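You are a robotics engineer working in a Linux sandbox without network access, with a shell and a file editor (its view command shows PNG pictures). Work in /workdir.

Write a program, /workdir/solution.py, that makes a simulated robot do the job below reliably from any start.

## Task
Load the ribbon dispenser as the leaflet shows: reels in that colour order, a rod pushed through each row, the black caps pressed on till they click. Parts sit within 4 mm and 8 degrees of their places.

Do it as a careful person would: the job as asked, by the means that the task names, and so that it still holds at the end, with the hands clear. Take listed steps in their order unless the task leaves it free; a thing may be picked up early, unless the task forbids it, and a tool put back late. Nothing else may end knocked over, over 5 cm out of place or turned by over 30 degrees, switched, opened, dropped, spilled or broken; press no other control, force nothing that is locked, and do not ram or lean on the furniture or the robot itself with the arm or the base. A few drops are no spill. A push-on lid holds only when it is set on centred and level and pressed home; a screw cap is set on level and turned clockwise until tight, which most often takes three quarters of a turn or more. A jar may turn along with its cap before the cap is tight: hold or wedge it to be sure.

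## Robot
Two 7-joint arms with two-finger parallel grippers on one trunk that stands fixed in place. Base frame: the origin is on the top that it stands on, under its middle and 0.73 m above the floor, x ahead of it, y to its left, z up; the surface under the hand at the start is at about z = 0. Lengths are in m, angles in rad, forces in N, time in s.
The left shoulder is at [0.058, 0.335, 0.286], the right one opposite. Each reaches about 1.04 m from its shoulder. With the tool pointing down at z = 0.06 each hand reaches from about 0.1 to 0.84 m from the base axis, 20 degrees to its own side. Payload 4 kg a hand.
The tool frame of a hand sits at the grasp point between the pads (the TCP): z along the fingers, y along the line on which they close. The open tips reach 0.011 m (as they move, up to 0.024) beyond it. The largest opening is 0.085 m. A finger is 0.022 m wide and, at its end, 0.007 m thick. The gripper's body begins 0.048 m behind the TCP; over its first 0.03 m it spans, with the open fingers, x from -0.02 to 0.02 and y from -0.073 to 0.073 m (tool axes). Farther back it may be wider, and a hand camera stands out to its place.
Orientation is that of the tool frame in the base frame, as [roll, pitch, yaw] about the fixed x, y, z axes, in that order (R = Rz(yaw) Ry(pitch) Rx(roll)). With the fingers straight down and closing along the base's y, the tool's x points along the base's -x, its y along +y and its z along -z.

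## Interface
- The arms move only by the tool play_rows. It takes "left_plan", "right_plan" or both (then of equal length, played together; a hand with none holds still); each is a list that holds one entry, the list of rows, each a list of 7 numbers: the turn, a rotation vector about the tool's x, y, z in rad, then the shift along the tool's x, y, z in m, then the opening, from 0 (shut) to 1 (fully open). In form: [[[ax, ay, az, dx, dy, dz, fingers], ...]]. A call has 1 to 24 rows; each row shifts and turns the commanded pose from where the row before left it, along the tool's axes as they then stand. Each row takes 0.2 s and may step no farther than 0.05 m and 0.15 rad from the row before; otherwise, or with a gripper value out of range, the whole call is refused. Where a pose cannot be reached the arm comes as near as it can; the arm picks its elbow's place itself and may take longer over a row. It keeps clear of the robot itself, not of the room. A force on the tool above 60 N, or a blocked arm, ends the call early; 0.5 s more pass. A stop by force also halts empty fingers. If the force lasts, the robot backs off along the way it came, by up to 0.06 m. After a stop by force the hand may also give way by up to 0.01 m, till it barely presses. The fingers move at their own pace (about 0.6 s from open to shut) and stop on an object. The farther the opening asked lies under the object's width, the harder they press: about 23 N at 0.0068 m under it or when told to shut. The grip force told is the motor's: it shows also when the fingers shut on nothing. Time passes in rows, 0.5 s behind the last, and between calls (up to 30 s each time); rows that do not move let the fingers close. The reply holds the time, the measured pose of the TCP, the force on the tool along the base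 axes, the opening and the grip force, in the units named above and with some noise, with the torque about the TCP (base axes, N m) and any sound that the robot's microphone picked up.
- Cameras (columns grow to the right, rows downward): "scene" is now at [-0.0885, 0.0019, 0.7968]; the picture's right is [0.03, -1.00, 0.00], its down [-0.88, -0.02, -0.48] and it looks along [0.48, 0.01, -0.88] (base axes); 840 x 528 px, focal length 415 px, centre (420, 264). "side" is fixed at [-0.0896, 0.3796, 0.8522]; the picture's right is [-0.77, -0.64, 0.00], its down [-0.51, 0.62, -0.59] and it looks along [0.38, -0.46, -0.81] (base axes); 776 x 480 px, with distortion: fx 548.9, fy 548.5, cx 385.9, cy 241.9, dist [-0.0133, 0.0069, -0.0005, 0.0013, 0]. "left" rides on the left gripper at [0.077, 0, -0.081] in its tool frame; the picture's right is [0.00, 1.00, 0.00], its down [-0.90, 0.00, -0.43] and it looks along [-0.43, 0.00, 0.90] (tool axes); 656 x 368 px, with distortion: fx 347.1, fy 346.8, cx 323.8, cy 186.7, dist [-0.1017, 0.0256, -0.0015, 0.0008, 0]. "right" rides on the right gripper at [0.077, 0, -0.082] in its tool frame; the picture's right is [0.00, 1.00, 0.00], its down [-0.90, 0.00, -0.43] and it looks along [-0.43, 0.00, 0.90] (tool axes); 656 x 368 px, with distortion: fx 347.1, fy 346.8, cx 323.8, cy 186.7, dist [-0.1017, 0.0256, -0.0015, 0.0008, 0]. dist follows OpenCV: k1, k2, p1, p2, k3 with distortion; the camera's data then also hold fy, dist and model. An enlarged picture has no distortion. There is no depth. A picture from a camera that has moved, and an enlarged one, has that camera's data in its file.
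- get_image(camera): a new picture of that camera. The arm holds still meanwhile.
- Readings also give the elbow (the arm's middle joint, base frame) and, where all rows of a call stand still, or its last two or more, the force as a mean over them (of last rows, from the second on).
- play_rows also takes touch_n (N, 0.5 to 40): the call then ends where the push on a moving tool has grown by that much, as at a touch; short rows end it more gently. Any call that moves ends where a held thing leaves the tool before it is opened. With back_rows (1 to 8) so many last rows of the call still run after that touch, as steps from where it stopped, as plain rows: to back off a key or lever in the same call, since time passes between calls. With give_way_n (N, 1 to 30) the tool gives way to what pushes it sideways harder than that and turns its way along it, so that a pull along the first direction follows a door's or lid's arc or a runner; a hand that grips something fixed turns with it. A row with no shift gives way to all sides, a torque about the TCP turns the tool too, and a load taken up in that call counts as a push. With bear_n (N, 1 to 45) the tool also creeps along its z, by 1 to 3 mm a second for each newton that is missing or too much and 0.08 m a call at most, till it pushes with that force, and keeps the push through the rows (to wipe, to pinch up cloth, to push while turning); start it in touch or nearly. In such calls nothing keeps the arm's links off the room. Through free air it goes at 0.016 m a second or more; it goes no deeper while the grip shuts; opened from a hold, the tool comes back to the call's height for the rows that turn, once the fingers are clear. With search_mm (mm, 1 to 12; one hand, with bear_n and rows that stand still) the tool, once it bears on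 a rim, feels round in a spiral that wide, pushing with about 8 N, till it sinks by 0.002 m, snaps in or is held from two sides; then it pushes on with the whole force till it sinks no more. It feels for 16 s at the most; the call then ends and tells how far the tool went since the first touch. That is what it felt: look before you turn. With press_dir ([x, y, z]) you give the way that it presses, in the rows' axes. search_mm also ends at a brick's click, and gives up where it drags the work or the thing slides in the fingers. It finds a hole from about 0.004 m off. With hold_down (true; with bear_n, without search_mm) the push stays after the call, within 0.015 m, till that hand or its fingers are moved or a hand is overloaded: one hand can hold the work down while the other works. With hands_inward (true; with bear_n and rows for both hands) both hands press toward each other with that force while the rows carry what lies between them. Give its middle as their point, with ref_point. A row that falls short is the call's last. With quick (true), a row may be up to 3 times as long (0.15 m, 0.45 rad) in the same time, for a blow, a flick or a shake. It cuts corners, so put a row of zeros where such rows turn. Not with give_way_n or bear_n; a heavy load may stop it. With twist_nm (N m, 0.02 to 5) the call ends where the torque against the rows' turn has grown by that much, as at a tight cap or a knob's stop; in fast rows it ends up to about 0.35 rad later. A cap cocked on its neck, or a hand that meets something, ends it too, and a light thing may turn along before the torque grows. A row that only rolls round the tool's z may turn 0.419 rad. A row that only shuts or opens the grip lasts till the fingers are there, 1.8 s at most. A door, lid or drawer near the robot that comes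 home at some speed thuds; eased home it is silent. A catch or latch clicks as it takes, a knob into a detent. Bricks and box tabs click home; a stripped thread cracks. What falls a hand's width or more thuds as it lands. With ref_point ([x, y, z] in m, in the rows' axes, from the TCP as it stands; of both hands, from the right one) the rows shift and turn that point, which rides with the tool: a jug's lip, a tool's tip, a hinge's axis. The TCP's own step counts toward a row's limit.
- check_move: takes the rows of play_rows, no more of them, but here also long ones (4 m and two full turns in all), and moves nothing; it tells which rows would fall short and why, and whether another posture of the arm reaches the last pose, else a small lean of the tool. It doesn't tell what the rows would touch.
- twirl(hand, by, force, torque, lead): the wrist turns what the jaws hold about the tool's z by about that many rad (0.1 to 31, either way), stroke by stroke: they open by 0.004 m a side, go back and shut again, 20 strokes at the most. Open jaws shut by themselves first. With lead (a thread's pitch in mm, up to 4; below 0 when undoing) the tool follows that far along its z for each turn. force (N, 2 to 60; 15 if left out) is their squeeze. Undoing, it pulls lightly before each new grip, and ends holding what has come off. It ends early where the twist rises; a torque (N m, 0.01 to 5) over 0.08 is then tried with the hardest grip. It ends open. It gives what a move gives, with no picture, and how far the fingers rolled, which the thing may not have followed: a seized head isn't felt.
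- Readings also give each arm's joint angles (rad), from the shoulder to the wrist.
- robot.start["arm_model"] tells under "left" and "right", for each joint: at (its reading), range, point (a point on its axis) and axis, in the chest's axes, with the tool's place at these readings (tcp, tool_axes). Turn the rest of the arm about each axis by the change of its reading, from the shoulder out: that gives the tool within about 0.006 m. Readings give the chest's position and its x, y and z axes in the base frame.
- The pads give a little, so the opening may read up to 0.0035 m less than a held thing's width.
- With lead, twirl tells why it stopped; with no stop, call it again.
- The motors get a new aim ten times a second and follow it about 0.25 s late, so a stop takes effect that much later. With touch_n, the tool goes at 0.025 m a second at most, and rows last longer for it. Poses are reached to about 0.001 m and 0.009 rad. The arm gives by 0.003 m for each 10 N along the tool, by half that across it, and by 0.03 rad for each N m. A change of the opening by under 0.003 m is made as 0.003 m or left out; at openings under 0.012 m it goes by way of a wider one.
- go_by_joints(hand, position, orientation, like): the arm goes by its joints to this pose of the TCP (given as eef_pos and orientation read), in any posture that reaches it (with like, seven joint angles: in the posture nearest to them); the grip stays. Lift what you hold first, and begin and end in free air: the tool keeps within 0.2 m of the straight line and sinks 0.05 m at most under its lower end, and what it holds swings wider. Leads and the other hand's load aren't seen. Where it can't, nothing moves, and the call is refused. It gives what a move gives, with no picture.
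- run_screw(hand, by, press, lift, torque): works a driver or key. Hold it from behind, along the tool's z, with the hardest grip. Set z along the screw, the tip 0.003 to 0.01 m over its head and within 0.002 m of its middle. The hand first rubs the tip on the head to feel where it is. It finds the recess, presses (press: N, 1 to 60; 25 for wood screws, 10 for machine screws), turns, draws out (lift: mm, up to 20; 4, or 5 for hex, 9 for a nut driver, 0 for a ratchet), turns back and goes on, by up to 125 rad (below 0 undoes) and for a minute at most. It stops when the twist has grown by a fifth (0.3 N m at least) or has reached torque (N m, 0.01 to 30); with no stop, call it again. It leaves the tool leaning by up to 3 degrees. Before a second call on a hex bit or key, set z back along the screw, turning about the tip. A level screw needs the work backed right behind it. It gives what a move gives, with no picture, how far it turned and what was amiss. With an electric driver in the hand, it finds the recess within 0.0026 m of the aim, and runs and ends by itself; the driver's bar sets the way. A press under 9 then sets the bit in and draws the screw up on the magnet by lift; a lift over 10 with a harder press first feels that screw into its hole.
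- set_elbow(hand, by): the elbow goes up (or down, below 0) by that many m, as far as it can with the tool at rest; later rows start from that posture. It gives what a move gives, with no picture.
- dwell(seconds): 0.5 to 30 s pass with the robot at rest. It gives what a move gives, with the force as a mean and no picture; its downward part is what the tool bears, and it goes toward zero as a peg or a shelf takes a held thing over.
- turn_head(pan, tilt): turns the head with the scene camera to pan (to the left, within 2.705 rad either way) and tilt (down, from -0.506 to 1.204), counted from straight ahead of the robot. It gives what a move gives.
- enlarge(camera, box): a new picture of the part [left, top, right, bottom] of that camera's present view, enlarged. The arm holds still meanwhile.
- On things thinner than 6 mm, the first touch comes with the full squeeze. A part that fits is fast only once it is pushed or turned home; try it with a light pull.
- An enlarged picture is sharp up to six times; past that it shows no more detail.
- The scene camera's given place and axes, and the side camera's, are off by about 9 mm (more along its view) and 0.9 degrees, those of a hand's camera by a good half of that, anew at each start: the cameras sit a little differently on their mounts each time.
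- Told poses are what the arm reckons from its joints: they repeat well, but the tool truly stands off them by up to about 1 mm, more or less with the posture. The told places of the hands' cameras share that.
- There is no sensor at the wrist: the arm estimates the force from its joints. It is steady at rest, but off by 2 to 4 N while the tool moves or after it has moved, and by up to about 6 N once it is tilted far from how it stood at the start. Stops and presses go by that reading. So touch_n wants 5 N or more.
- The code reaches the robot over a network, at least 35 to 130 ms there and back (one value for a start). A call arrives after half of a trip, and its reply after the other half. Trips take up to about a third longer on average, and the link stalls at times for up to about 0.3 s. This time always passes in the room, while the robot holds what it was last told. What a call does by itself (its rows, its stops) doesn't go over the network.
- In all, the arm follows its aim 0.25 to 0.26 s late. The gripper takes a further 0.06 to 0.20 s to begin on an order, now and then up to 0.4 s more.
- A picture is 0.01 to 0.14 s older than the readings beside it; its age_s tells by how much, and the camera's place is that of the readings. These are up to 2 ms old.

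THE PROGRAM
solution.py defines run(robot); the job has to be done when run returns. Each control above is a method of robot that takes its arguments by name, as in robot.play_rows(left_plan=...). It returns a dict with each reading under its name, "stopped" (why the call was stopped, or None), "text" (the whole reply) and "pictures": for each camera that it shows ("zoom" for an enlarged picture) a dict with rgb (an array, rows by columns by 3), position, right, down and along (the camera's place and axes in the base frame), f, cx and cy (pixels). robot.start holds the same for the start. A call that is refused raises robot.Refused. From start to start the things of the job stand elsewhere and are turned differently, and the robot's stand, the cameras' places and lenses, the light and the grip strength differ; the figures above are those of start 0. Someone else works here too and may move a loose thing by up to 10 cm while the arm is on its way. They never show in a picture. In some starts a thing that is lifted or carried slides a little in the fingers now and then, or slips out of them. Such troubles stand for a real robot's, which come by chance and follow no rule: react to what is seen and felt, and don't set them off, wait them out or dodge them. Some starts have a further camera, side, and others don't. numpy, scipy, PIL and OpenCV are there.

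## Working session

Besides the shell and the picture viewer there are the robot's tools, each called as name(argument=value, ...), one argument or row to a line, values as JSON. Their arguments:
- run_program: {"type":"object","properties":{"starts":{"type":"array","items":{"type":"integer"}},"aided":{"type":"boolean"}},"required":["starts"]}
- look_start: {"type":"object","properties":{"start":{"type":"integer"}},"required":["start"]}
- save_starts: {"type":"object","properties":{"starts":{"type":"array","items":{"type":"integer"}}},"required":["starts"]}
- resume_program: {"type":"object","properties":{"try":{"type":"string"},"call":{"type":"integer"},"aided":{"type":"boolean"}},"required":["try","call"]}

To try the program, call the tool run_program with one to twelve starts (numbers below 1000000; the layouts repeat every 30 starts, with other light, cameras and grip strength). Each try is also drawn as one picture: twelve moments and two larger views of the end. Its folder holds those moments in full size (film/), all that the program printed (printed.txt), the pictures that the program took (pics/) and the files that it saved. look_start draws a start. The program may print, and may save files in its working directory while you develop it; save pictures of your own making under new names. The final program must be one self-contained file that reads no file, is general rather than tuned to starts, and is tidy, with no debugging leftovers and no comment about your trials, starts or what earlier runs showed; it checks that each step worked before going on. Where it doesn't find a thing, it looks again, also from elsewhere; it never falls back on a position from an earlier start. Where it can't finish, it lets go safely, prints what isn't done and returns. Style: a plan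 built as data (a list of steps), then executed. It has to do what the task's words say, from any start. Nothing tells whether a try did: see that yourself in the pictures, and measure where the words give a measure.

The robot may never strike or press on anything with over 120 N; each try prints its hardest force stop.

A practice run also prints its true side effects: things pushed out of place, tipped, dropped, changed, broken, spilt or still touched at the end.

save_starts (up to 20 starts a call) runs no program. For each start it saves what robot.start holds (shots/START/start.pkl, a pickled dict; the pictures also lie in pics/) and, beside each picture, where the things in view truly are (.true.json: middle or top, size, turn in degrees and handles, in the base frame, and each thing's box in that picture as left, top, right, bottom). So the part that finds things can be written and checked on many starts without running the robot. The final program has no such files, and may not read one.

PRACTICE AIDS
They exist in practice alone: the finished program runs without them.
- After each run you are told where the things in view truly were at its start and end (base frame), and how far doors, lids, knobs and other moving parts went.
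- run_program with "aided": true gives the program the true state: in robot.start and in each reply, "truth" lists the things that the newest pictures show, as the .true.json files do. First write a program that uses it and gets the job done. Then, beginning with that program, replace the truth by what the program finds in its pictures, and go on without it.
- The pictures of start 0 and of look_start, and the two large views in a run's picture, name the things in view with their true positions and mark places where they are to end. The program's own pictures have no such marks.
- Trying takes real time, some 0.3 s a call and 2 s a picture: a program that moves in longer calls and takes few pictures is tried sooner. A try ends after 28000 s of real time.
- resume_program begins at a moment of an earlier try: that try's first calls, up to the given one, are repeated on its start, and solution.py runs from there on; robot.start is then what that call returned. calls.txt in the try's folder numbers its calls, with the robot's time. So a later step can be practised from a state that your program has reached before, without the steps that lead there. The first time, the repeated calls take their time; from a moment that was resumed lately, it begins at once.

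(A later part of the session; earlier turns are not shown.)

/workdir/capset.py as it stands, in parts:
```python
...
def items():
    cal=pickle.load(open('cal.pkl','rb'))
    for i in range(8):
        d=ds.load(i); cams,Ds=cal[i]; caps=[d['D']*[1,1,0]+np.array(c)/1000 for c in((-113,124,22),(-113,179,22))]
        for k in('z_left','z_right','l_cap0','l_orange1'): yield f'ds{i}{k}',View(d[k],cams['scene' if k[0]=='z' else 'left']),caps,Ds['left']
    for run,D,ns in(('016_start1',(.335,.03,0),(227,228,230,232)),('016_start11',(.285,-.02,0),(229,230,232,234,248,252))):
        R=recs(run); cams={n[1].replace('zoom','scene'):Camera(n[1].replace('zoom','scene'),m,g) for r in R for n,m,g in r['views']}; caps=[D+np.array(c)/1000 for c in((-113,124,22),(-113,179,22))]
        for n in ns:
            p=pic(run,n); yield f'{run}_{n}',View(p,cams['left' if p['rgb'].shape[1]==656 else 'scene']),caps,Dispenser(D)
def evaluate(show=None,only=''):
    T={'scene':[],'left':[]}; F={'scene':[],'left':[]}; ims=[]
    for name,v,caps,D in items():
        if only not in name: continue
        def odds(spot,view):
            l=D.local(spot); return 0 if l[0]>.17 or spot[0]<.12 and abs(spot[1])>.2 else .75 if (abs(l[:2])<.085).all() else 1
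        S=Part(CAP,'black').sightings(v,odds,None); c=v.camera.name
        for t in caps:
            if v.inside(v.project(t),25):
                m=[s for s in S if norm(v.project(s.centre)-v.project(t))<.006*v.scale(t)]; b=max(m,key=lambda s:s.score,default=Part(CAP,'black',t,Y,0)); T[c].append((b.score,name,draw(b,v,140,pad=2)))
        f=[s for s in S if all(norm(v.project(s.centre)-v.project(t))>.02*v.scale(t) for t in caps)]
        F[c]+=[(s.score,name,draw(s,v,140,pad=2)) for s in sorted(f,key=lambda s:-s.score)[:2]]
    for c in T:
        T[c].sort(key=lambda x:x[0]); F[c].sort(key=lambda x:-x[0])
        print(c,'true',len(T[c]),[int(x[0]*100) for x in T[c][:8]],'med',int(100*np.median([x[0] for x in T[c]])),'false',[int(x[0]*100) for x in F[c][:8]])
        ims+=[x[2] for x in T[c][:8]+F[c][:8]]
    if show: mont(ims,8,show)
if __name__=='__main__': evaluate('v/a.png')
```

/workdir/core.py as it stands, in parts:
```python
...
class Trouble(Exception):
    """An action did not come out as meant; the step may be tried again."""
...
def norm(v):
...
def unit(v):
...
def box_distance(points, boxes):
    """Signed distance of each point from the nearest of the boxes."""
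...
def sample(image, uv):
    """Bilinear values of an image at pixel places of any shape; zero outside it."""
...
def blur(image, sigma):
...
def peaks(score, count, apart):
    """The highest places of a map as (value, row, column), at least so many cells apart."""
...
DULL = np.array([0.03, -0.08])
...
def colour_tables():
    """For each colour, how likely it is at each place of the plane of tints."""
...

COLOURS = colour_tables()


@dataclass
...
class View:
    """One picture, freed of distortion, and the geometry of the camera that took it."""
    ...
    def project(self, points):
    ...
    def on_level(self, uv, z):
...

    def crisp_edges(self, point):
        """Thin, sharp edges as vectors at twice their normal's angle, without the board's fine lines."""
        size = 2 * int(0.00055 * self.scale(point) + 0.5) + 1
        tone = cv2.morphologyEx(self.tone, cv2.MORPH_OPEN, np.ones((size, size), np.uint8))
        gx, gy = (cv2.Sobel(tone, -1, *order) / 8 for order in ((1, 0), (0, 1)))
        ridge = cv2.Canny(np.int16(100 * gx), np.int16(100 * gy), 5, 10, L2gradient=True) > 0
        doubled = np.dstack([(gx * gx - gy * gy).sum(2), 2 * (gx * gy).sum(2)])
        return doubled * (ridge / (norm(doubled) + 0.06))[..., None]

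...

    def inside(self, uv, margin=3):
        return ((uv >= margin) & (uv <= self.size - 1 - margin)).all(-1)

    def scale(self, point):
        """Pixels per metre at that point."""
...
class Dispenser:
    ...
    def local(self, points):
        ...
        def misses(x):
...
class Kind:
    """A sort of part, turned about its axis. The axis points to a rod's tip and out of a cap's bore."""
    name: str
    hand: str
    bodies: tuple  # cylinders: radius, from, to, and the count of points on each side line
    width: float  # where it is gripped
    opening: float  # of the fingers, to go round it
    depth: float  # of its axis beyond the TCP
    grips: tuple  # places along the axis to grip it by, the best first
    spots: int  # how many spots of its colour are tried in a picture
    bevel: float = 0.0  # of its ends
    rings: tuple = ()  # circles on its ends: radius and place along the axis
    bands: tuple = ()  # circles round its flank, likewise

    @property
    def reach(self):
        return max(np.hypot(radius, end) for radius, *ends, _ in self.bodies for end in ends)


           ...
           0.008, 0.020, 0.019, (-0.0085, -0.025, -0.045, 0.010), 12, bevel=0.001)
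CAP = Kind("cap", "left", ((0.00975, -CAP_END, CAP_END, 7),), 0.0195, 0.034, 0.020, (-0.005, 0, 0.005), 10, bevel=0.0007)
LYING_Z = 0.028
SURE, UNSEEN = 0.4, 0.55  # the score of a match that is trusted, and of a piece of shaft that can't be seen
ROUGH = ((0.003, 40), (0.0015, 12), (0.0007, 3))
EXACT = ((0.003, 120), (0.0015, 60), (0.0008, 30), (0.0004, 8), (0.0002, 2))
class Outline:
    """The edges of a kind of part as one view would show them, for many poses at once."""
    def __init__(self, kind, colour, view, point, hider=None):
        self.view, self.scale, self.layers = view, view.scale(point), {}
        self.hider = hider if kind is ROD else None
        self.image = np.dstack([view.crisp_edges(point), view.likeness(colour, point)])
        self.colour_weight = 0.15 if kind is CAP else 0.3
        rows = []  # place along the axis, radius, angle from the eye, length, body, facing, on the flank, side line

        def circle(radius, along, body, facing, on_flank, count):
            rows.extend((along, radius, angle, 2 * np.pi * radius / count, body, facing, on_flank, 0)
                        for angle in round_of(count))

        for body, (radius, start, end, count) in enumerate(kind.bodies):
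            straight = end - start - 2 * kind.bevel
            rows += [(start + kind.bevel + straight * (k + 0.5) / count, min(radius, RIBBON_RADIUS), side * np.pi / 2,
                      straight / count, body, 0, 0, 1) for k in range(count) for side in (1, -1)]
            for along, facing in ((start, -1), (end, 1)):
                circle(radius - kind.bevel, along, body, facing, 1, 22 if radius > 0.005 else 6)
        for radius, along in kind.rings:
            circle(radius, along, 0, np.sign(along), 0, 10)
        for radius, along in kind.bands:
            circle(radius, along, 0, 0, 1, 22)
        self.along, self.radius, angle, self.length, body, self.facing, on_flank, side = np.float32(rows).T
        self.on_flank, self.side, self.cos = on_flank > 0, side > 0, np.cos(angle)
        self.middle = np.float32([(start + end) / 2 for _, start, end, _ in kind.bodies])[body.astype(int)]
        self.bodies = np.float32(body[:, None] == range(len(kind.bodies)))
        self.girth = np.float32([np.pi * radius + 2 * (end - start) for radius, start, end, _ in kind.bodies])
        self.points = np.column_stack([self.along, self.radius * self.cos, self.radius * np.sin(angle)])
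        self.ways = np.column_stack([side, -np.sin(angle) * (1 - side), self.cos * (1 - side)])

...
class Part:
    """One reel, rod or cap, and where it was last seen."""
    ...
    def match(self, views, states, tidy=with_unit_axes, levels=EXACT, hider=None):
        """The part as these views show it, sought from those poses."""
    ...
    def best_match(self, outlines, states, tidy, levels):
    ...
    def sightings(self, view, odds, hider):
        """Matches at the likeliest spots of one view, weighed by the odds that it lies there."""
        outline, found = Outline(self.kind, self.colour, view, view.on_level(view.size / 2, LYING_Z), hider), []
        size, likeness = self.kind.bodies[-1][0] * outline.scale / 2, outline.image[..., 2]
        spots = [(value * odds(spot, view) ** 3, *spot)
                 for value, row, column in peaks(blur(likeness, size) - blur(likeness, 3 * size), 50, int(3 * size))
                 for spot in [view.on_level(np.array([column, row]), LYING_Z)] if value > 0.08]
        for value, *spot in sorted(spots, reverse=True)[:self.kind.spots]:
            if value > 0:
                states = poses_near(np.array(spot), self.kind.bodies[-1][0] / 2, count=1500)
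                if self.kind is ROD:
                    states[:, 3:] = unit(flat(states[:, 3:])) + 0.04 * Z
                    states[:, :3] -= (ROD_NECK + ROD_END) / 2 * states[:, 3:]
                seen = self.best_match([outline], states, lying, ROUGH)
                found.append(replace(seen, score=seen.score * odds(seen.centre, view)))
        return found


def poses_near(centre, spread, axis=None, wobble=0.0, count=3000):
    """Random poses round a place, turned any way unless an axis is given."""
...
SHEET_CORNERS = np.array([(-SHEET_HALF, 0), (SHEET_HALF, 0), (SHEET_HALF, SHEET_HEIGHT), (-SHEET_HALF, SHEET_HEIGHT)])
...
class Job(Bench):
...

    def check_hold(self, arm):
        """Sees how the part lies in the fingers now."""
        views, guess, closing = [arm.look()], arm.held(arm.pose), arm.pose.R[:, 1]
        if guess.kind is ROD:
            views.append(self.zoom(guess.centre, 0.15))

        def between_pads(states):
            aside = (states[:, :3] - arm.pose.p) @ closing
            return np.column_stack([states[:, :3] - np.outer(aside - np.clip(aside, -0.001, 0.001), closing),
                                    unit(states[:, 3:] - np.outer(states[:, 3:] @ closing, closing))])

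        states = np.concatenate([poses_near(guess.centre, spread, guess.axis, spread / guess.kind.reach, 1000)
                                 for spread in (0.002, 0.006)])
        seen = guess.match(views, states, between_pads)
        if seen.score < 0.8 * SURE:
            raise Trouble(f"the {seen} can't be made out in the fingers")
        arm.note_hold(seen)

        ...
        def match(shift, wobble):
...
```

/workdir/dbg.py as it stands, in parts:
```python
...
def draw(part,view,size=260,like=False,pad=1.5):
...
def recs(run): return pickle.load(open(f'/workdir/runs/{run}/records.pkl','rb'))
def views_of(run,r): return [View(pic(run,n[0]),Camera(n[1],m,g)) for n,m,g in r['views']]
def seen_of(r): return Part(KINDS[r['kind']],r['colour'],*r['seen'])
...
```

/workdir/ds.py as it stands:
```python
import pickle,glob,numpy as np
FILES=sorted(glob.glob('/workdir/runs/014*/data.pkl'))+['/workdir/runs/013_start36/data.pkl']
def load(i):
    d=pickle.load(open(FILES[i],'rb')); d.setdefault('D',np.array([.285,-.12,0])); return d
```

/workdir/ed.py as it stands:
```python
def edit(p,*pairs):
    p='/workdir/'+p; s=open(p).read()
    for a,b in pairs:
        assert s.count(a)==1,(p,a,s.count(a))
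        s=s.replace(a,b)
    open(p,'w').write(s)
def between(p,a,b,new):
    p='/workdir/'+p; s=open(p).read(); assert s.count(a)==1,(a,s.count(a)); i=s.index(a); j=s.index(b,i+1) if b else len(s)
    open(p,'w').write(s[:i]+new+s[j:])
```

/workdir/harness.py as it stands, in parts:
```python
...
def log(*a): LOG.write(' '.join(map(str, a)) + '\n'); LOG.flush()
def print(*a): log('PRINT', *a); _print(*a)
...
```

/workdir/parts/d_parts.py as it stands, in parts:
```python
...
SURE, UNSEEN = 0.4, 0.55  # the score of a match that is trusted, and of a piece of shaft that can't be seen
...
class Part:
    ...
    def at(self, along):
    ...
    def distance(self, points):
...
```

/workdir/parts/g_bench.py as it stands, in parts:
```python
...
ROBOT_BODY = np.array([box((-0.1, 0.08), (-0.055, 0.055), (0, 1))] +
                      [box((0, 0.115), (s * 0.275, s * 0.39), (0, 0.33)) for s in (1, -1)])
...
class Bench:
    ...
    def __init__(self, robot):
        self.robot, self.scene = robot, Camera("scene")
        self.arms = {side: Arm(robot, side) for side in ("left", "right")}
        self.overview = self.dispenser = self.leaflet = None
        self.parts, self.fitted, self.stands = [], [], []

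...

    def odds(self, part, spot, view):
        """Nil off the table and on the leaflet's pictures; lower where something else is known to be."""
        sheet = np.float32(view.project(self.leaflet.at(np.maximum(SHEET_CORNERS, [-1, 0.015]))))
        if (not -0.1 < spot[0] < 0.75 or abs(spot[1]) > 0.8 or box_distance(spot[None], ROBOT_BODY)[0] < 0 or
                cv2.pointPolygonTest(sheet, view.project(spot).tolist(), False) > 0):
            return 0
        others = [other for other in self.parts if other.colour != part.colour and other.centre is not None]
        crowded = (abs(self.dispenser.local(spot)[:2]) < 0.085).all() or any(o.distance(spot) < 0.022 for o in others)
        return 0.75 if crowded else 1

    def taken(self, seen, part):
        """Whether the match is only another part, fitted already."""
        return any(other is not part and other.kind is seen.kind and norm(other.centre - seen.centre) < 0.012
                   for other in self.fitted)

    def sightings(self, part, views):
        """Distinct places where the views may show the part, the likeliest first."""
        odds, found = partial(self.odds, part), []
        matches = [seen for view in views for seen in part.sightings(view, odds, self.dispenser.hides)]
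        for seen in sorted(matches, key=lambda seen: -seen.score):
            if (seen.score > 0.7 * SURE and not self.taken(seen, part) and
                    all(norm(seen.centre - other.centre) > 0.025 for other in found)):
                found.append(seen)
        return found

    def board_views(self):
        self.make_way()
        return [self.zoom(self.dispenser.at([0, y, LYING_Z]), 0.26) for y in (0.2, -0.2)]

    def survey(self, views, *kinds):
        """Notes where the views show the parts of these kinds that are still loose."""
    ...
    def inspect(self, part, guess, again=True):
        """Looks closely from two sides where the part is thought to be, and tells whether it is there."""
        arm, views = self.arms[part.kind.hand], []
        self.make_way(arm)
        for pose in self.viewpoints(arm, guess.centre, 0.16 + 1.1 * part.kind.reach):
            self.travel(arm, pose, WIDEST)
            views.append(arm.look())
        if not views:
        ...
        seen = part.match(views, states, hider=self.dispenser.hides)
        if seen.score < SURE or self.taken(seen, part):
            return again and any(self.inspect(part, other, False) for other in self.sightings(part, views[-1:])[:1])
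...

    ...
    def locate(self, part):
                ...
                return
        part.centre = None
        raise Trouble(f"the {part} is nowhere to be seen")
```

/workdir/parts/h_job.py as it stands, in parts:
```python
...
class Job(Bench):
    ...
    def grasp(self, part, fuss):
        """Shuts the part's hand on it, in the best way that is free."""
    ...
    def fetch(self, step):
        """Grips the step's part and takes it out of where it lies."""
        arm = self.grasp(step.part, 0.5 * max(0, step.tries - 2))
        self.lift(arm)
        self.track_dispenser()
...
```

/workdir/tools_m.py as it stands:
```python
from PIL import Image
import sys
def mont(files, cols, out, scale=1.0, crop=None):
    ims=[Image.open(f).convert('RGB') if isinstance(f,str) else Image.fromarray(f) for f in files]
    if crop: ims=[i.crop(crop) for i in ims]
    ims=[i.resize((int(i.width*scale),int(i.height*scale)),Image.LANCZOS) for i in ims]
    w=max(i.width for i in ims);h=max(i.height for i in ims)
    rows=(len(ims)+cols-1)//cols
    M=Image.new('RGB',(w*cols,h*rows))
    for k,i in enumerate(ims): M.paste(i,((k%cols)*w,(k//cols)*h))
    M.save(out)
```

View /workdir/v/a.png

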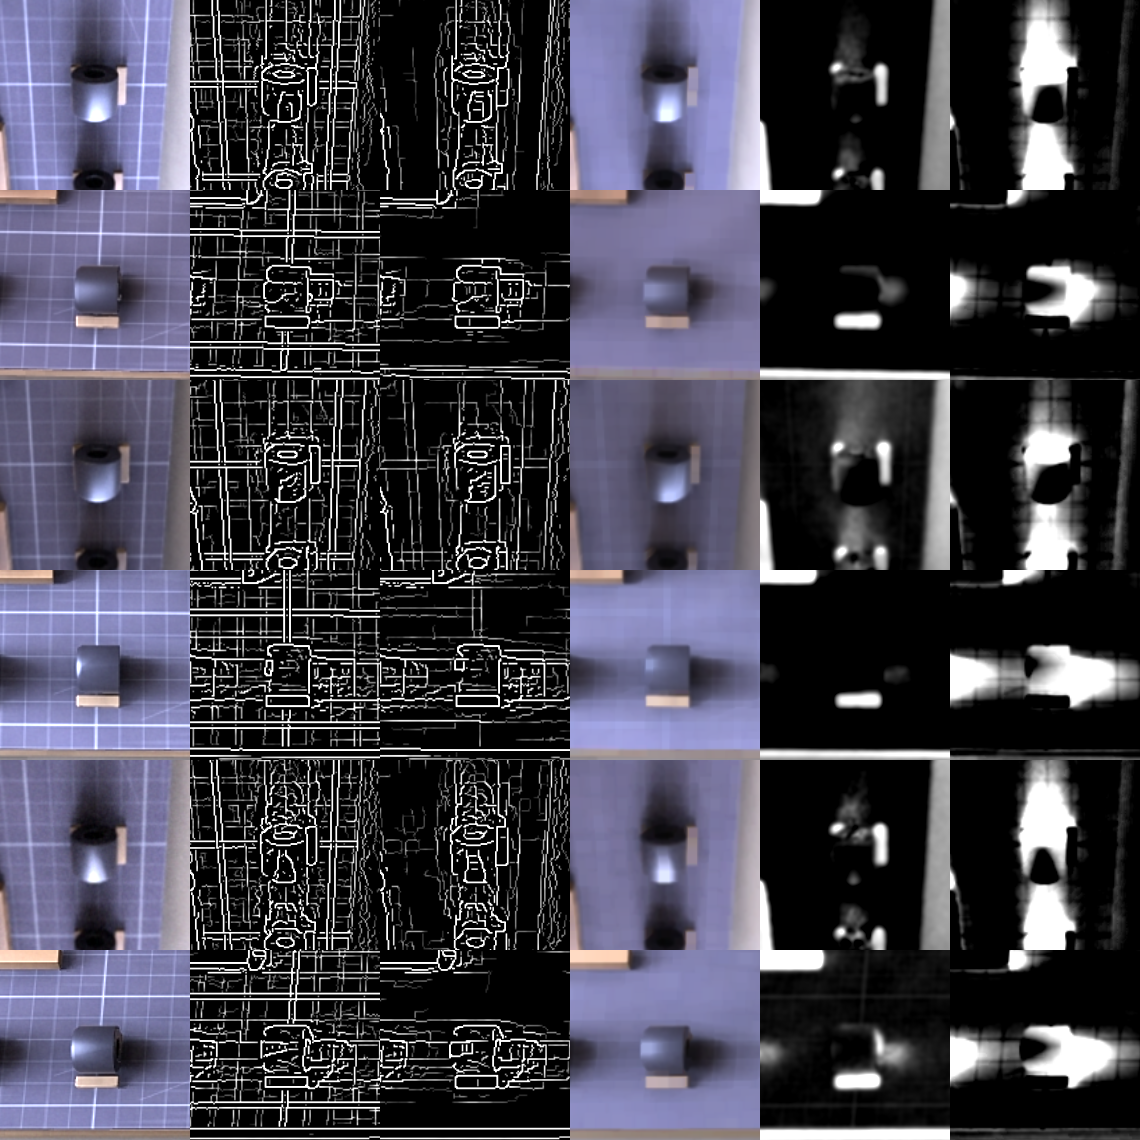

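```bash
cd /workdir && cat > t12.py <<'E'
from dbg import *
import core,capset,sys
P={}
def crisp(self,point):
    sc=self.scale(point); size=2*int(P['open']/2*sc+.5)+1
    tone=cv2.morphologyEx(self.tone,cv2.MORPH_OPEN,cv2.getStructuringElement(cv2.MORPH_ELLIPSE if P.get('ell') else cv2.MORPH_RECT,(size,size)))
    gx,gy=(cv2.Sobel(tone,-1,*o)/8 for o in((1,0),(0,1)))
    ridge=cv2.Canny(np.int16(100*gx),np.int16(100*gy),5,10,L2gradient=True)>0
    if P['sharp']: gx,gy=(g-P['sharp']*blur(g,3) for g in(gx,gy))
    d=np.dstack([(gx*gx-gy*gy).sum(2),2*(gx*gy).sum(2)])
    return d*(ridge/(norm(d)+P['k']))[...,None]
View.crisp_edges=crisp
def sightings(self, view, odds, hider):
        outline, found = Outline(self.kind, self.colour, view, view.on_level(view.size / 2, LYING_Z), hider), []
        outline.colour_weight=P['cw']
        size, likeness = self.kind.bodies[-1][0] * outline.scale / 2, outline.image[..., 2]
        spots = [(value * odds(spot, view) ** 3, *spot)
                 for value, row, column in peaks(blur(likeness, size) - blur(likeness, 3 * size), 50, int(3 * size))
                 for spot in [view.on_level(np.array([column, row]), LYING_Z)] if value > 0.08]
        for value, *spot in sorted(spots, reverse=True)[:P['spots']]:
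            if value > 0:
                states = poses_near(np.array(spot), P['spread'], count=2500)
                seen = self.best_match([outline], states, lying, ROUGH)
                found.append(replace(seen, score=seen.score * odds(seen.centre, view)))
        return found
Part.sightings=sightings
def items(old=capset.items):
    for name,v,caps,D in old():
        if name.startswith('ds'):
            if 'z_right' in name or 'orange' in name: continue
            D.early=True
        yield name,v,caps,D
capset.items=items
for p in eval(sys.argv[1]):
    P.update(dict(open=.004,sharp=1,k=.03,cw=.15,spots=16,spread=.008,ell=0)); P.update(p); print(p); capset.evaluate('v/a.png')
E
sed -i "s/return 0 if l\[0\]>.17 or/return 0 if l[0]>.17 or hasattr(D,'early') and l[0]>-.085 or/" capset.py
(python3 t12.py "[dict(sharp=0,k=.06),dict(k=.06)]" > o1.txt &  python3 t12.py "[dict(k=.015),dict()]" > o2.txt; wait); cat o1.txt o2.txt
```

```text
{'sharp': 0, 'k': 0.06}
scene true 20 [38, 38, 38, 42, 43, 43, 44, 44] med 46 false [50, 50, 49, 45, 42, 39, 38, 37]
left true 18 [0, 0, 42, 43, 45, 49, 49, 50] med 51 false [55, 50, 49, 49, 48, 48, 47, 47]
{'k': 0.06}
scene true 20 [37, 39, 41, 42, 43, 43, 43, 45] med 45 false [45, 42, 38, 38, 37, 35, 35, 31]
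left true 18 [0, 33, 36, 41, 42, 42, 43, 43] med 45 false [51, 47, 47, 45, 45, 45, 45, 45]
{'k': 0.015}
scene true 20 [41, 41, 43, 44, 45, 46, 46, 46] med 48 false [50, 48, 48, 47, 41, 37, 37, 36]
left true 18 [37, 39, 39, 45, 46, 48, 49, 49] med 50 false [60, 52, 49, 49, 46, 46, 46, 46]
{}
scene true 20 [40, 41, 42, 43, 43, 43, 46, 47] med 47 false [47, 44, 39, 38, 37, 35, 33, 32]
left true 18 [0, 0, 37, 37, 44, 45, 46, 47] med 48 false [51, 48, 47, 46, 46, 45, 45, 45]
```

View /workdir/v/a.png

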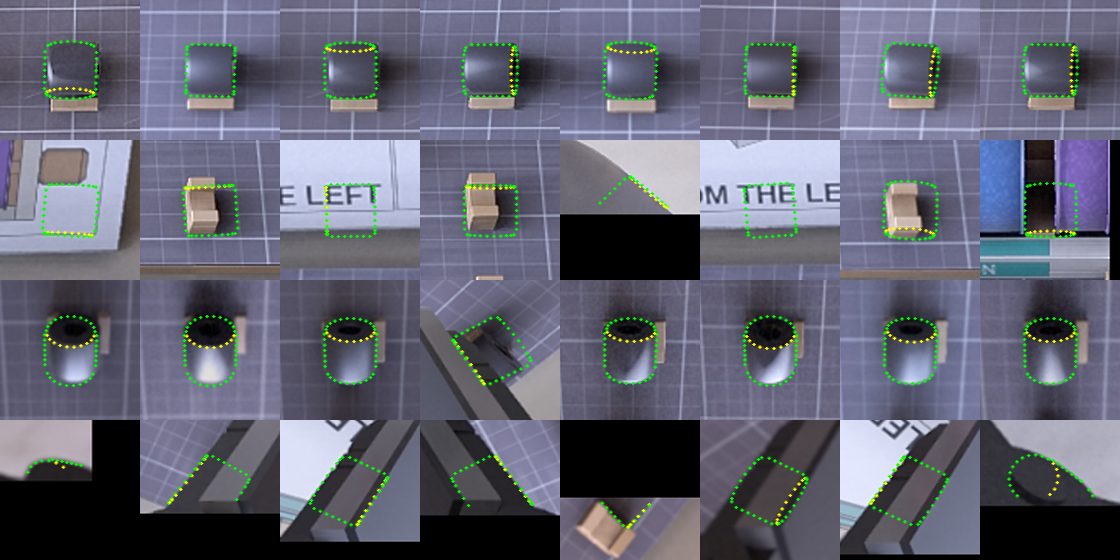

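```bash
cd /workdir && python3 - <<'E'
from ed import *
between('parts/b_view.py',"    def crisp_edges","    def inside",'''    def crisp_edges(self, point, finest):
        """Thin edges as vectors at twice their normal's angle, without soft shadows and finer pale lines."""
        size = 2 * int(finest / 2 * self.scale(point) + 0.5) + 1
        tone = cv2.morphologyEx(self.tone, cv2.MORPH_OPEN, np.ones((size, size), np.uint8))
        slopes = [cv2.Sobel(tone, -1, *order) / 8 for order in ((1, 0), (0, 1))]
        ridge = cv2.Canny(*(np.int16(100 * slope) for slope in slopes), 5, 10, L2gradient=True) > 0
        gx, gy = (slope - SHARP * blur(slope, 3) for slope in slopes)
        doubled = np.dstack([(gx * gx - gy * gy).sum(2), 2 * (gx * gy).sum(2)])
        return doubled * (ridge / (norm(doubled) + KNEE))[..., None]

    def likeness(self, colour, point):
        """Up to 1, how much each pixel has that colour. Black is what is darker than its surroundings there."""
        light = np.log((blur(self.rgb, 1.0) + 3) / np.float32(self.camera.grey))
        tint = light @ np.float32([[2 ** -0.5, -6 ** -0.5], [0, 2 * 6 ** -0.5], [-2 ** -0.5, -6 ** -0.5]]) - DULL
        shade = light.max(2)
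        if colour != "black":
            return sample(COLOURS[colour], 200 + 100 * tint) * np.clip(shade + 2.6, 0, 1)
        shrink = min(1, 500 / self.scale(point))
        small = cv2.resize(np.uint8(np.clip(160 + 40 * shade, 0, 255)), None, fx=shrink, fy=shrink)
        around = (np.float32(cv2.resize(cv2.medianBlur(small, 31), tuple(self.size))) - 160) / 40
        coloured = (1 - sample(COLOURS["table"] + COLOURS["board"], 200 + 100 * tint)) * np.clip(shade + 2, 0, 1)
        return np.clip((around - shade - 0.05) / 0.5, 0, 1) - 2 * coloured

''')
edit('parts/b_view.py',("COLOURS = colour_tables()\n","COLOURS = colour_tables()\nSHARP, KNEE = 1, 0.03\n"))
edit('parts/d_parts.py',("view.crisp_edges(point),","view.crisp_edges(point, kind.finest),"),
("""    bevel: float""","""    finest: float = 0.0011  # pale lines finer than this aren't its own
    bevel: float"""),
("(-0.005, 0, 0.005), 10, bevel=0.0007)","(-0.005, 0, 0.005), 16, finest=0.004, bevel=0.0007)"),
("states = poses_near(np.array(spot), self.kind.bodies[-1][0] / 2, count=1500)","states = poses_near(np.array(spot), 0.008, count=2500)"),
("size, likeness = self.kind.bodies[-1][0] * outline.scale / 2, outline.image[..., 2]","size, likeness = self.kind.bodies[-1][0] * outline.scale / 2, np.maximum(outline.image[..., 2], 0)"),
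("self.colour_weight = 0.15 if kind is CAP else 0.3","self.colour_weight = CW if kind is CAP else 0.3"),
("LYING_Z = 0.028\n","LYING_Z = 0.028\nCW = 0.15\n"))
edit('capset.py',("return 0 if l[0]>.17 or","return 0 if l[0]>.15 or not view.inside(view.project(spot),15) or view.camera.name!='scene' and view.project(spot)[1]>240 or"),
("""        for k in('z_left','z_right','l_cap0','l_orange1'): yield""","""        Ds['left'].early=True
        for k in('z_left','l_cap0'): yield"""),("if v.inside(v.project(t),25):","if odds(t,v):"))
E
python3 mk.py; cat > t13.py <<'E'
from dbg import *
import core,sys,collections
def again(runs,kinds=('reel','rod','cap'),every=1):
    out=collections.defaultdict(list)
    for run in runs:
        for r in recs(run)[::every]:
            if r['who'] not in('inspect','check_hold') or r['kind'] not in kinds or r['truth'] is None: continue
            s=seen_of(r); s.kind=getattr(core,r['kind'].upper()); vs=views_of(run,r); false=norm(s.centre-r['truth']['centre'])>.03
            st=np.concatenate([poses_near(s.centre,.005,s.axis,.005/s.kind.reach,1500)]+([poses_near(s.centre,.008)] if r['kind']!='rod' and r['who']=='inspect' else []))
            tidy=with_unit_axes
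            if r['who']=='check_hold':
                p,R=r['poses'][s.kind.hand]; cl=R[:,1]
                def tidy(x):
                    a=(x[:,:3]-p)@cl; return np.column_stack([x[:,:3]-np.outer(a-np.clip(a,-.001,.001),cl),unit(x[:,3:]-np.outer(x[:,3:]@cl,cl))])
            m=s.match(vs,st,tidy); out[r['kind'],r['who'],'false' if false else ''].append([m.score*100,*(m.centre-r['truth']['centre'])*1000,*np.degrees(m.axis[[0,2]])*np.sign(m.axis[1])])
    for k,v in out.items(): v=np.array(v); print('  ',*k,len(v),'score',np.sort(v[:,0])[[0,len(v)//2,-1]],*([] if k[2] else ['mean',v[:,1:].mean(0),'sd',v[:,1:].std(0)]))
if __name__=='__main__':
  for sh,kn,fin in eval(sys.argv[1]):
    core.SHARP,core.KNEE=sh,kn; core.ROD=replace(core.ROD,finest=fin); print(sh,kn,fin); again(['016_start1','016_start11'])
E
(python3 t13.py "[(0,.06,.0011),(1,.03,.0011),(1,.03,.004)]" > o1.txt & python3 - > o2.txt <<'E'
import core,capset
for cw in(.15,.3): core.CW=cw; capset.evaluate('v/a.png')
E
wait); cat o1.txt o2.txt
```

```text
0 0.06 0.0011
   reel inspect  16 score [53.2 61.7 68.6] mean [-0.2  0.3 -0.6 -0.  -0.2] sd [0.3 0.4 0.5 0.2 0.3]
   reel check_hold  16 score [50.3 57.4 65.8] mean [-0.   0.4 -0.9 -0.1 -0. ] sd [0.3 0.4 1.  0.1 0.6]
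   rod inspect  4 score [60.8 62.  62.7] mean [-0.3  1.6 -1.   0.5  3. ] sd [0.2 0.5 0.5 0.1 0.1]
   rod check_hold  4 score [33.5 35.  39.6] mean [ 0.2 -0.4 -1.6 -0.2 -0.5] sd [0.4 0.3 0.6 0.1 0.6]
   cap inspect false 17 score [22.  23.3 44.5]
1 0.03 0.0011
   reel inspect  16 score [55.8 64.2 69.8] mean [-0.2  0.3 -0.6  0.  -0.2] sd [0.3 0.4 0.5 0.2 0.3]
   reel check_hold  16 score [51.7 58.1 66.4] mean [-0.   0.5 -0.9 -0.1 -0.1] sd [0.3 0.4 0.9 0.1 0.6]
   rod inspect  4 score [60.7 61.9 62.4] mean [-0.3  1.6 -1.   0.5  3. ] sd [0.2 0.5 0.5 0.1 0.1]
   rod check_hold  4 score [31.5 34.  38.4] mean [ 0.2 -0.5 -1.6 -0.2 -0.5] sd [0.4 0.3 0.6 0.1 0.6]
   cap inspect false 17 score [19.9 23.8 40.1]
1 0.03 0.004
   reel inspect  16 score [55.8 64.2 69.8] mean [-0.2  0.3 -0.6  0.  -0.2] sd [0.3 0.4 0.5 0.2 0.3]
   reel check_hold  16 score [51.7 58.1 66.4] mean [-0.   0.5 -0.9 -0.1 -0.1] sd [0.3 0.4 0.9 0.1 0.6]
   rod inspect  4 score [57.6 59.1 60. ] mean [-0.4  1.5 -0.7  0.4  3.2] sd [0.2 0.3 0.4 0.1 0.1]
   rod check_hold  4 score [31.6 34.9 38. ] mean [ 0.3 -0.2 -1.6 -0.2 -0.6] sd [0.4 0.4 0.6 0.1 0.6]
   cap inspect false 17 score [20.2 23.8 40.5]
scene true 20 [44, 45, 45, 48, 48, 48, 49, 49] med 51 false [41, 39, 39, 39, 39, 35, 34, 33]
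left true 9 [37, 46, 47, 48, 48, 49, 49, 52] med 48 false [45, 43, 42, 42, 42, 40, 40, 40]
scene true 20 [45, 46, 46, 46, 47, 48, 48, 48] med 51 false [50, 50, 48, 47, 45, 38, 37, 35]
left true 9 [0, 41, 44, 44, 44, 45, 47, 48] med 44 false [50, 49, 48, 47, 43, 42, 42, 41]
```

```bash
cd /workdir && python3 - <<'E'
import core,capset
core.CW=.15; capset.evaluate('v/a.png')
from dbg import *
import t13
ims=[]
for run in ['016_start1','016_start11']:
  for r in recs(run):
    if r['kind']=='cap':
        s=seen_of(r); vs=views_of(run,r); m=s.match(vs,poses_near(s.centre,.008)); ims.append((m.score,[draw(m,v,140,pad=2) for v in vs]))
ims.sort(key=lambda x:-x[0]); print([round(x[0],2) for x in ims])
a=np.array(Image.open('v/a.png')); mont([np.vstack([a,np.hstack([i for _,x in ims[:4] for i in x])])],1,'v/a.png')
E
```

```text
scene true 20 [44, 45, 45, 48, 48, 48, 49, 49] med 51 false [41, 39, 39, 39, 39, 35, 34, 33]
left true 9 [37, 46, 47, 48, 48, 49, 49, 52] med 48 false [45, 43, 42, 42, 42, 40, 40, 40]
[np.float64(0.4), np.float64(0.37), np.float64(0.36), np.float64(0.36), np.float64(0.36), np.float64(0.35), np.float64(0.35), np.float64(0.35), np.float64(0.24), np.float64(0.23), np.float64(0.23), np.float64(0.23), np.float64(0.23), np.float64(0.22), np.float64(0.22), np.float64(0.22), np.float64(0.2)]
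```

View /workdir/v/a.png

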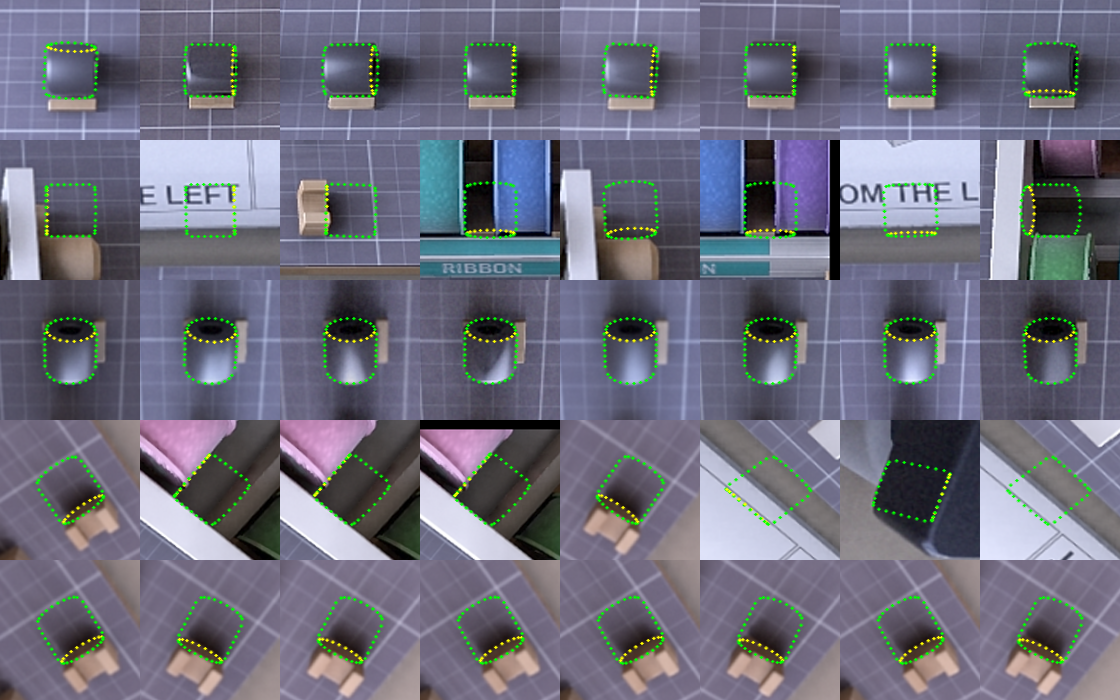

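```bash
cd /workdir && python3 - <<'E'
from ed import *
edit('parts/b_view.py',("SHARP, KNEE = 1, 0.03\n",""),("slope - SHARP * blur","slope - blur"),("+ KNEE))","+ 0.03))"))
edit('parts/d_parts.py',("CW = 0.15\n",""),("= CW if","= 0.15 if"))
between('parts/g_bench.py',"    def odds(self","    def board_views",'''    def odds(self, part, spot, view):
        """Nil off the table, on the leaflet's pictures and on the fingers; lower where something else stands."""
        uv = view.project(spot)
        sheet = np.float32(view.project(self.leaflet.at(np.maximum(SHEET_CORNERS, [-1, 0.015]))))
        if (not -0.1 < spot[0] < 0.75 or abs(spot[1]) > 0.8 or box_distance(spot[None], ROBOT_BODY)[0] < 0 or
                cv2.pointPolygonTest(sheet, uv.tolist(), False) > 0 or not view.inside(uv, 12) or
                view.camera is not self.scene and uv[1] > 0.65 * view.size[1]):
            return 0
        others = [other for other in self.parts if other.colour != part.colour and other.centre is not None]
        crowded = (abs(self.dispenser.local(spot)[:2]) < 0.085).all() or any(o.distance(spot) < 0.022 for o in others)
        return 0.75 if crowded else 1

    def trust(self, seen, part):
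        """The match's score: nil if it is only another part, fitted already, and less where grips have failed."""
        def near(other):
            return other is not part and other.colour == seen.colour and norm(other.centre - seen.centre) < 0.015

        return 0 if any(map(near, self.fitted)) else seen.score * 0.85 ** sum(map(near, self.misses))

    def sightings(self, part, views):
        """Distinct places where the views may show the part, the likeliest first."""
        odds, found = partial(self.odds, part), []
        matches = [replace(seen, score=self.trust(seen, part))
                   for view in views for seen in part.sightings(view, odds, self.dispenser.hides)]
        for seen in sorted(matches, key=lambda seen: -seen.score):
            if seen.score > 0.7 * SURE and all(norm(seen.centre - other.centre) > 0.025 for other in found):
                found.append(seen)
        return found

''')
edit('parts/g_bench.py',("if seen.score < SURE or self.taken(seen, part):","if self.trust(seen, part) < SURE:"),
("self.parts, self.fitted, self.stands = [], [], []","self.parts, self.fitted, self.stands, self.misses = [], [], [], []"),
("""        part.centre = None
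        raise Trouble(f"the {part} is nowhere""","""        part.centre, self.misses = None, []
        raise Trouble(f"the {part} is nowhere"""))
edit('parts/h_job.py',("""        arm = self.grasp(step.part, 0.5 * max(0, step.tries - 2))
""","""        self.misses.append(replace(step.part))
        arm = self.grasp(step.part, 0.5 * max(0, step.tries - 2))
        self.misses.pop()
"""))
E
python3 mk.py '{}'; sed -i 's/^for b,bands in.*/test(ROD,"wood","r_rod")/; s/^for b in (0,.0007.*/test(CAP,"black","l_cap",True)/' t5.py; python3 t5.py
```

```text
((0.004, -0.0675, 0.0915, 16), (0.01, -0.0915, -0.0675, 5)) 0.001 () 
   [56.6 -0.7  0.6 -0.6  0.   3.5  1. ] [4.2 0.6 0.9 1.  0.3 0.6 0. ]
((0.00975, -0.009, 0.009, 7),) 0.0007 () 
   [47.3 -0.2 -0.  -2.  -0.  -2.2 -1. ] [3.6 0.7 0.7 1.3 0.9 0.5 0. ]
```

run_program(
  starts=[1,11],
  aided=true,
)

```text
start 1: the program ran to its end; ended at 1070 s after 555 calls; force stops 0; side effects: none; picture: runs/017_start1/film.png
truly, at the start (base frame, m): green ribbon reel middle [0.292, 0.346, 0.036], turned 0.0 degrees; teal ribbon reel middle [0.387, 0.19, 0.036], turned 0.0 degrees; blue ribbon reel middle [0.292, 0.242, 0.036], turned 0.0 degrees; purple ribbon reel middle [0.387, 0.294, 0.036], turned 0.0 degrees; wooden rod middle [0.253, -0.188, 0.027], turned -157.0 degrees; pink ribbon reel middle [0.292, 0.294, 0.036], turned 0.0 degrees; red ribbon reel middle [0.387, 0.346, 0.036], turned 0.0 degrees; orange ribbon reel middle [0.292, 0.19, 0.036], turned 0.0 degrees; yellow ribbon reel middle [0.387, 0.242, 0.036], turned 0.0 degrees; wooden rod middle [0.211, -0.188, 0.027], turned -157.0 degrees; black end cap middle [0.222, 0.154, 0.022], turned 0.0 degrees; black end cap middle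 [0.222, 0.209, 0.022], turned 0.0 degrees; ribbon dispenser middle [0.335, 0.03, 0.036], turned -90.0 degrees; ribbon leaflet middle [0.599, -0.017, 0.133], turned -86.0 degrees; ribbon work board middle [0.325, 0.03, 0.013], turned -90.0 degrees
truly, at the end (base frame, m): green ribbon reel middle [0.324, -0.275, 0.05], turned -168.0 degrees; teal ribbon reel middle [0.325, -0.306, 0.049], turned -13.0 degrees; blue ribbon reel middle [0.326, -0.338, 0.047], turned -13.0 degrees; purple ribbon reel middle [0.327, -0.37, 0.046], turned -2.0 degrees; wooden rod middle [0.405, -0.326, 0.049], turned -9.0 degrees; pink ribbon reel middle [0.405, -0.273, 0.052], turned -32.0 degrees; red ribbon reel middle [0.404, -0.305, 0.051], turned -143.0 degrees; orange ribbon reel middle [0.405, -0.336, 0.049], turned -13.0 degrees; yellow ribbon reel middle [0.407, -0.368, 0.048], turned -13.0 degrees; wooden rod middle [0.326, -0.357, 0.046], turned -176.0 degrees; black end cap middle [0.403, -0.237, 0.053], turned -2.0 degrees; black end cap middle [0.375, -0.535, 0.022], turned -49.0 degrees; ribbon dispenser middle [0.366, -0.321, 0.043], turned -89.0 degrees; ribbon work board middle [0.362, -0.326, 0.013], turned -94.0 degrees; ribbon leaflet middle [0.62, -0.027, 0.133], turned -90.0 degrees
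purple reel of the near row: the purple reel slipped out of the fingers
green reel of the near row: the green reel slipped out of the fingers
black cap of the far row: the fingers can't get at the black cap
black cap of the far row: the black cap needs a better grip
black cap of the far row: something is in the way to the black cap
black cap of the far row: something is in the way to the black cap
black cap of the far row: the black cap is nowhere to be seen
black cap of the far row: the right arm fell short of its aim
black cap of the far row: the black cap needs a better grip
Once more: the left arm fell short of its aim
Once more: the left arm fell short of its aim
Stopped: the left arm fell short of its aim
Not done: black cap of the far row, black cap of the near row

start 11: the program ran to its end; ended at 595 s after 302 calls; force stops 0; side effects: none; picture: runs/017_start11/film.png
truly, at the start (base frame, m): green ribbon reel middle [0.242, 0.296, 0.036], turned 0.0 degrees; teal ribbon reel middle [0.337, 0.14, 0.036], turned 0.0 degrees; blue ribbon reel middle [0.242, 0.192, 0.036], turned 0.0 degrees; purple ribbon reel middle [0.337, 0.244, 0.036], turned 0.0 degrees; wooden rod middle [0.203, -0.238, 0.027], turned -157.0 degrees; pink ribbon reel middle [0.242, 0.244, 0.036], turned 0.0 degrees; red ribbon reel middle [0.337, 0.296, 0.036], turned 0.0 degrees; orange ribbon reel middle [0.242, 0.14, 0.036], turned 0.0 degrees; yellow ribbon reel middle [0.337, 0.192, 0.036], turned 0.0 degrees; wooden rod middle [0.161, -0.238, 0.027], turned -157.0 degrees; black end cap middle [0.172, 0.104, 0.022], turned 0.0 degrees; black end cap middle [0.172, 0.159, 0.022], turned 0.0 degrees; ribbon leaflet middle [0.532, -0.029, 0.133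], turned -89.0 degrees; ribbon dispenser middle [0.285, -0.02, 0.036], turned -90.0 degrees; ribbon work board middle [0.275, -0.02, 0.013], turned -90.0 degrees
truly, at the end (base frame, m): green ribbon reel middle [0.244, 0.028, 0.042], turned -180.0 degrees; teal ribbon reel middle [0.245, -0.003, 0.042], turned 0.0 degrees; blue ribbon reel middle [0.245, -0.035, 0.042], turned -180.0 degrees; purple ribbon reel middle [0.245, -0.067, 0.042], turned 0.0 degrees; wooden rod middle [0.325, -0.025, 0.041], turned -180.0 degrees; pink ribbon reel middle [0.324, 0.029, 0.042], turned -180.0 degrees; red ribbon reel middle [0.325, -0.003, 0.042], turned 0.0 degrees; orange ribbon reel middle [0.326, -0.035, 0.042], turned 0.0 degrees; yellow ribbon reel middle [0.326, -0.067, 0.042], turned 0.0 degrees; wooden rod middle [0.245, -0.025, 0.041], turned -180.0 degrees; black end cap middle [0.172, 0.104, 0.022], turned 0.0 degrees; black end cap middle [0.172, 0.159, 0.022], turned 0.0 degrees
black cap of the far row: the fingers can't get at the black cap
black cap of the far row: the fingers can't get at the black cap
black cap of the far row: the left arm fell short of its aim
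black cap of the far row: the left arm fell short of its aim
black cap of the far row: the left arm fell short of its aim
black cap of the far row: the fingers can't get at the black cap
black cap of the far row: the left arm fell short of its aim
black cap of the far row: the left arm fell short of its aim
Stopped: the black cap of the far row failed 8 times
Not done: black cap of the far row, black cap of the near row
```

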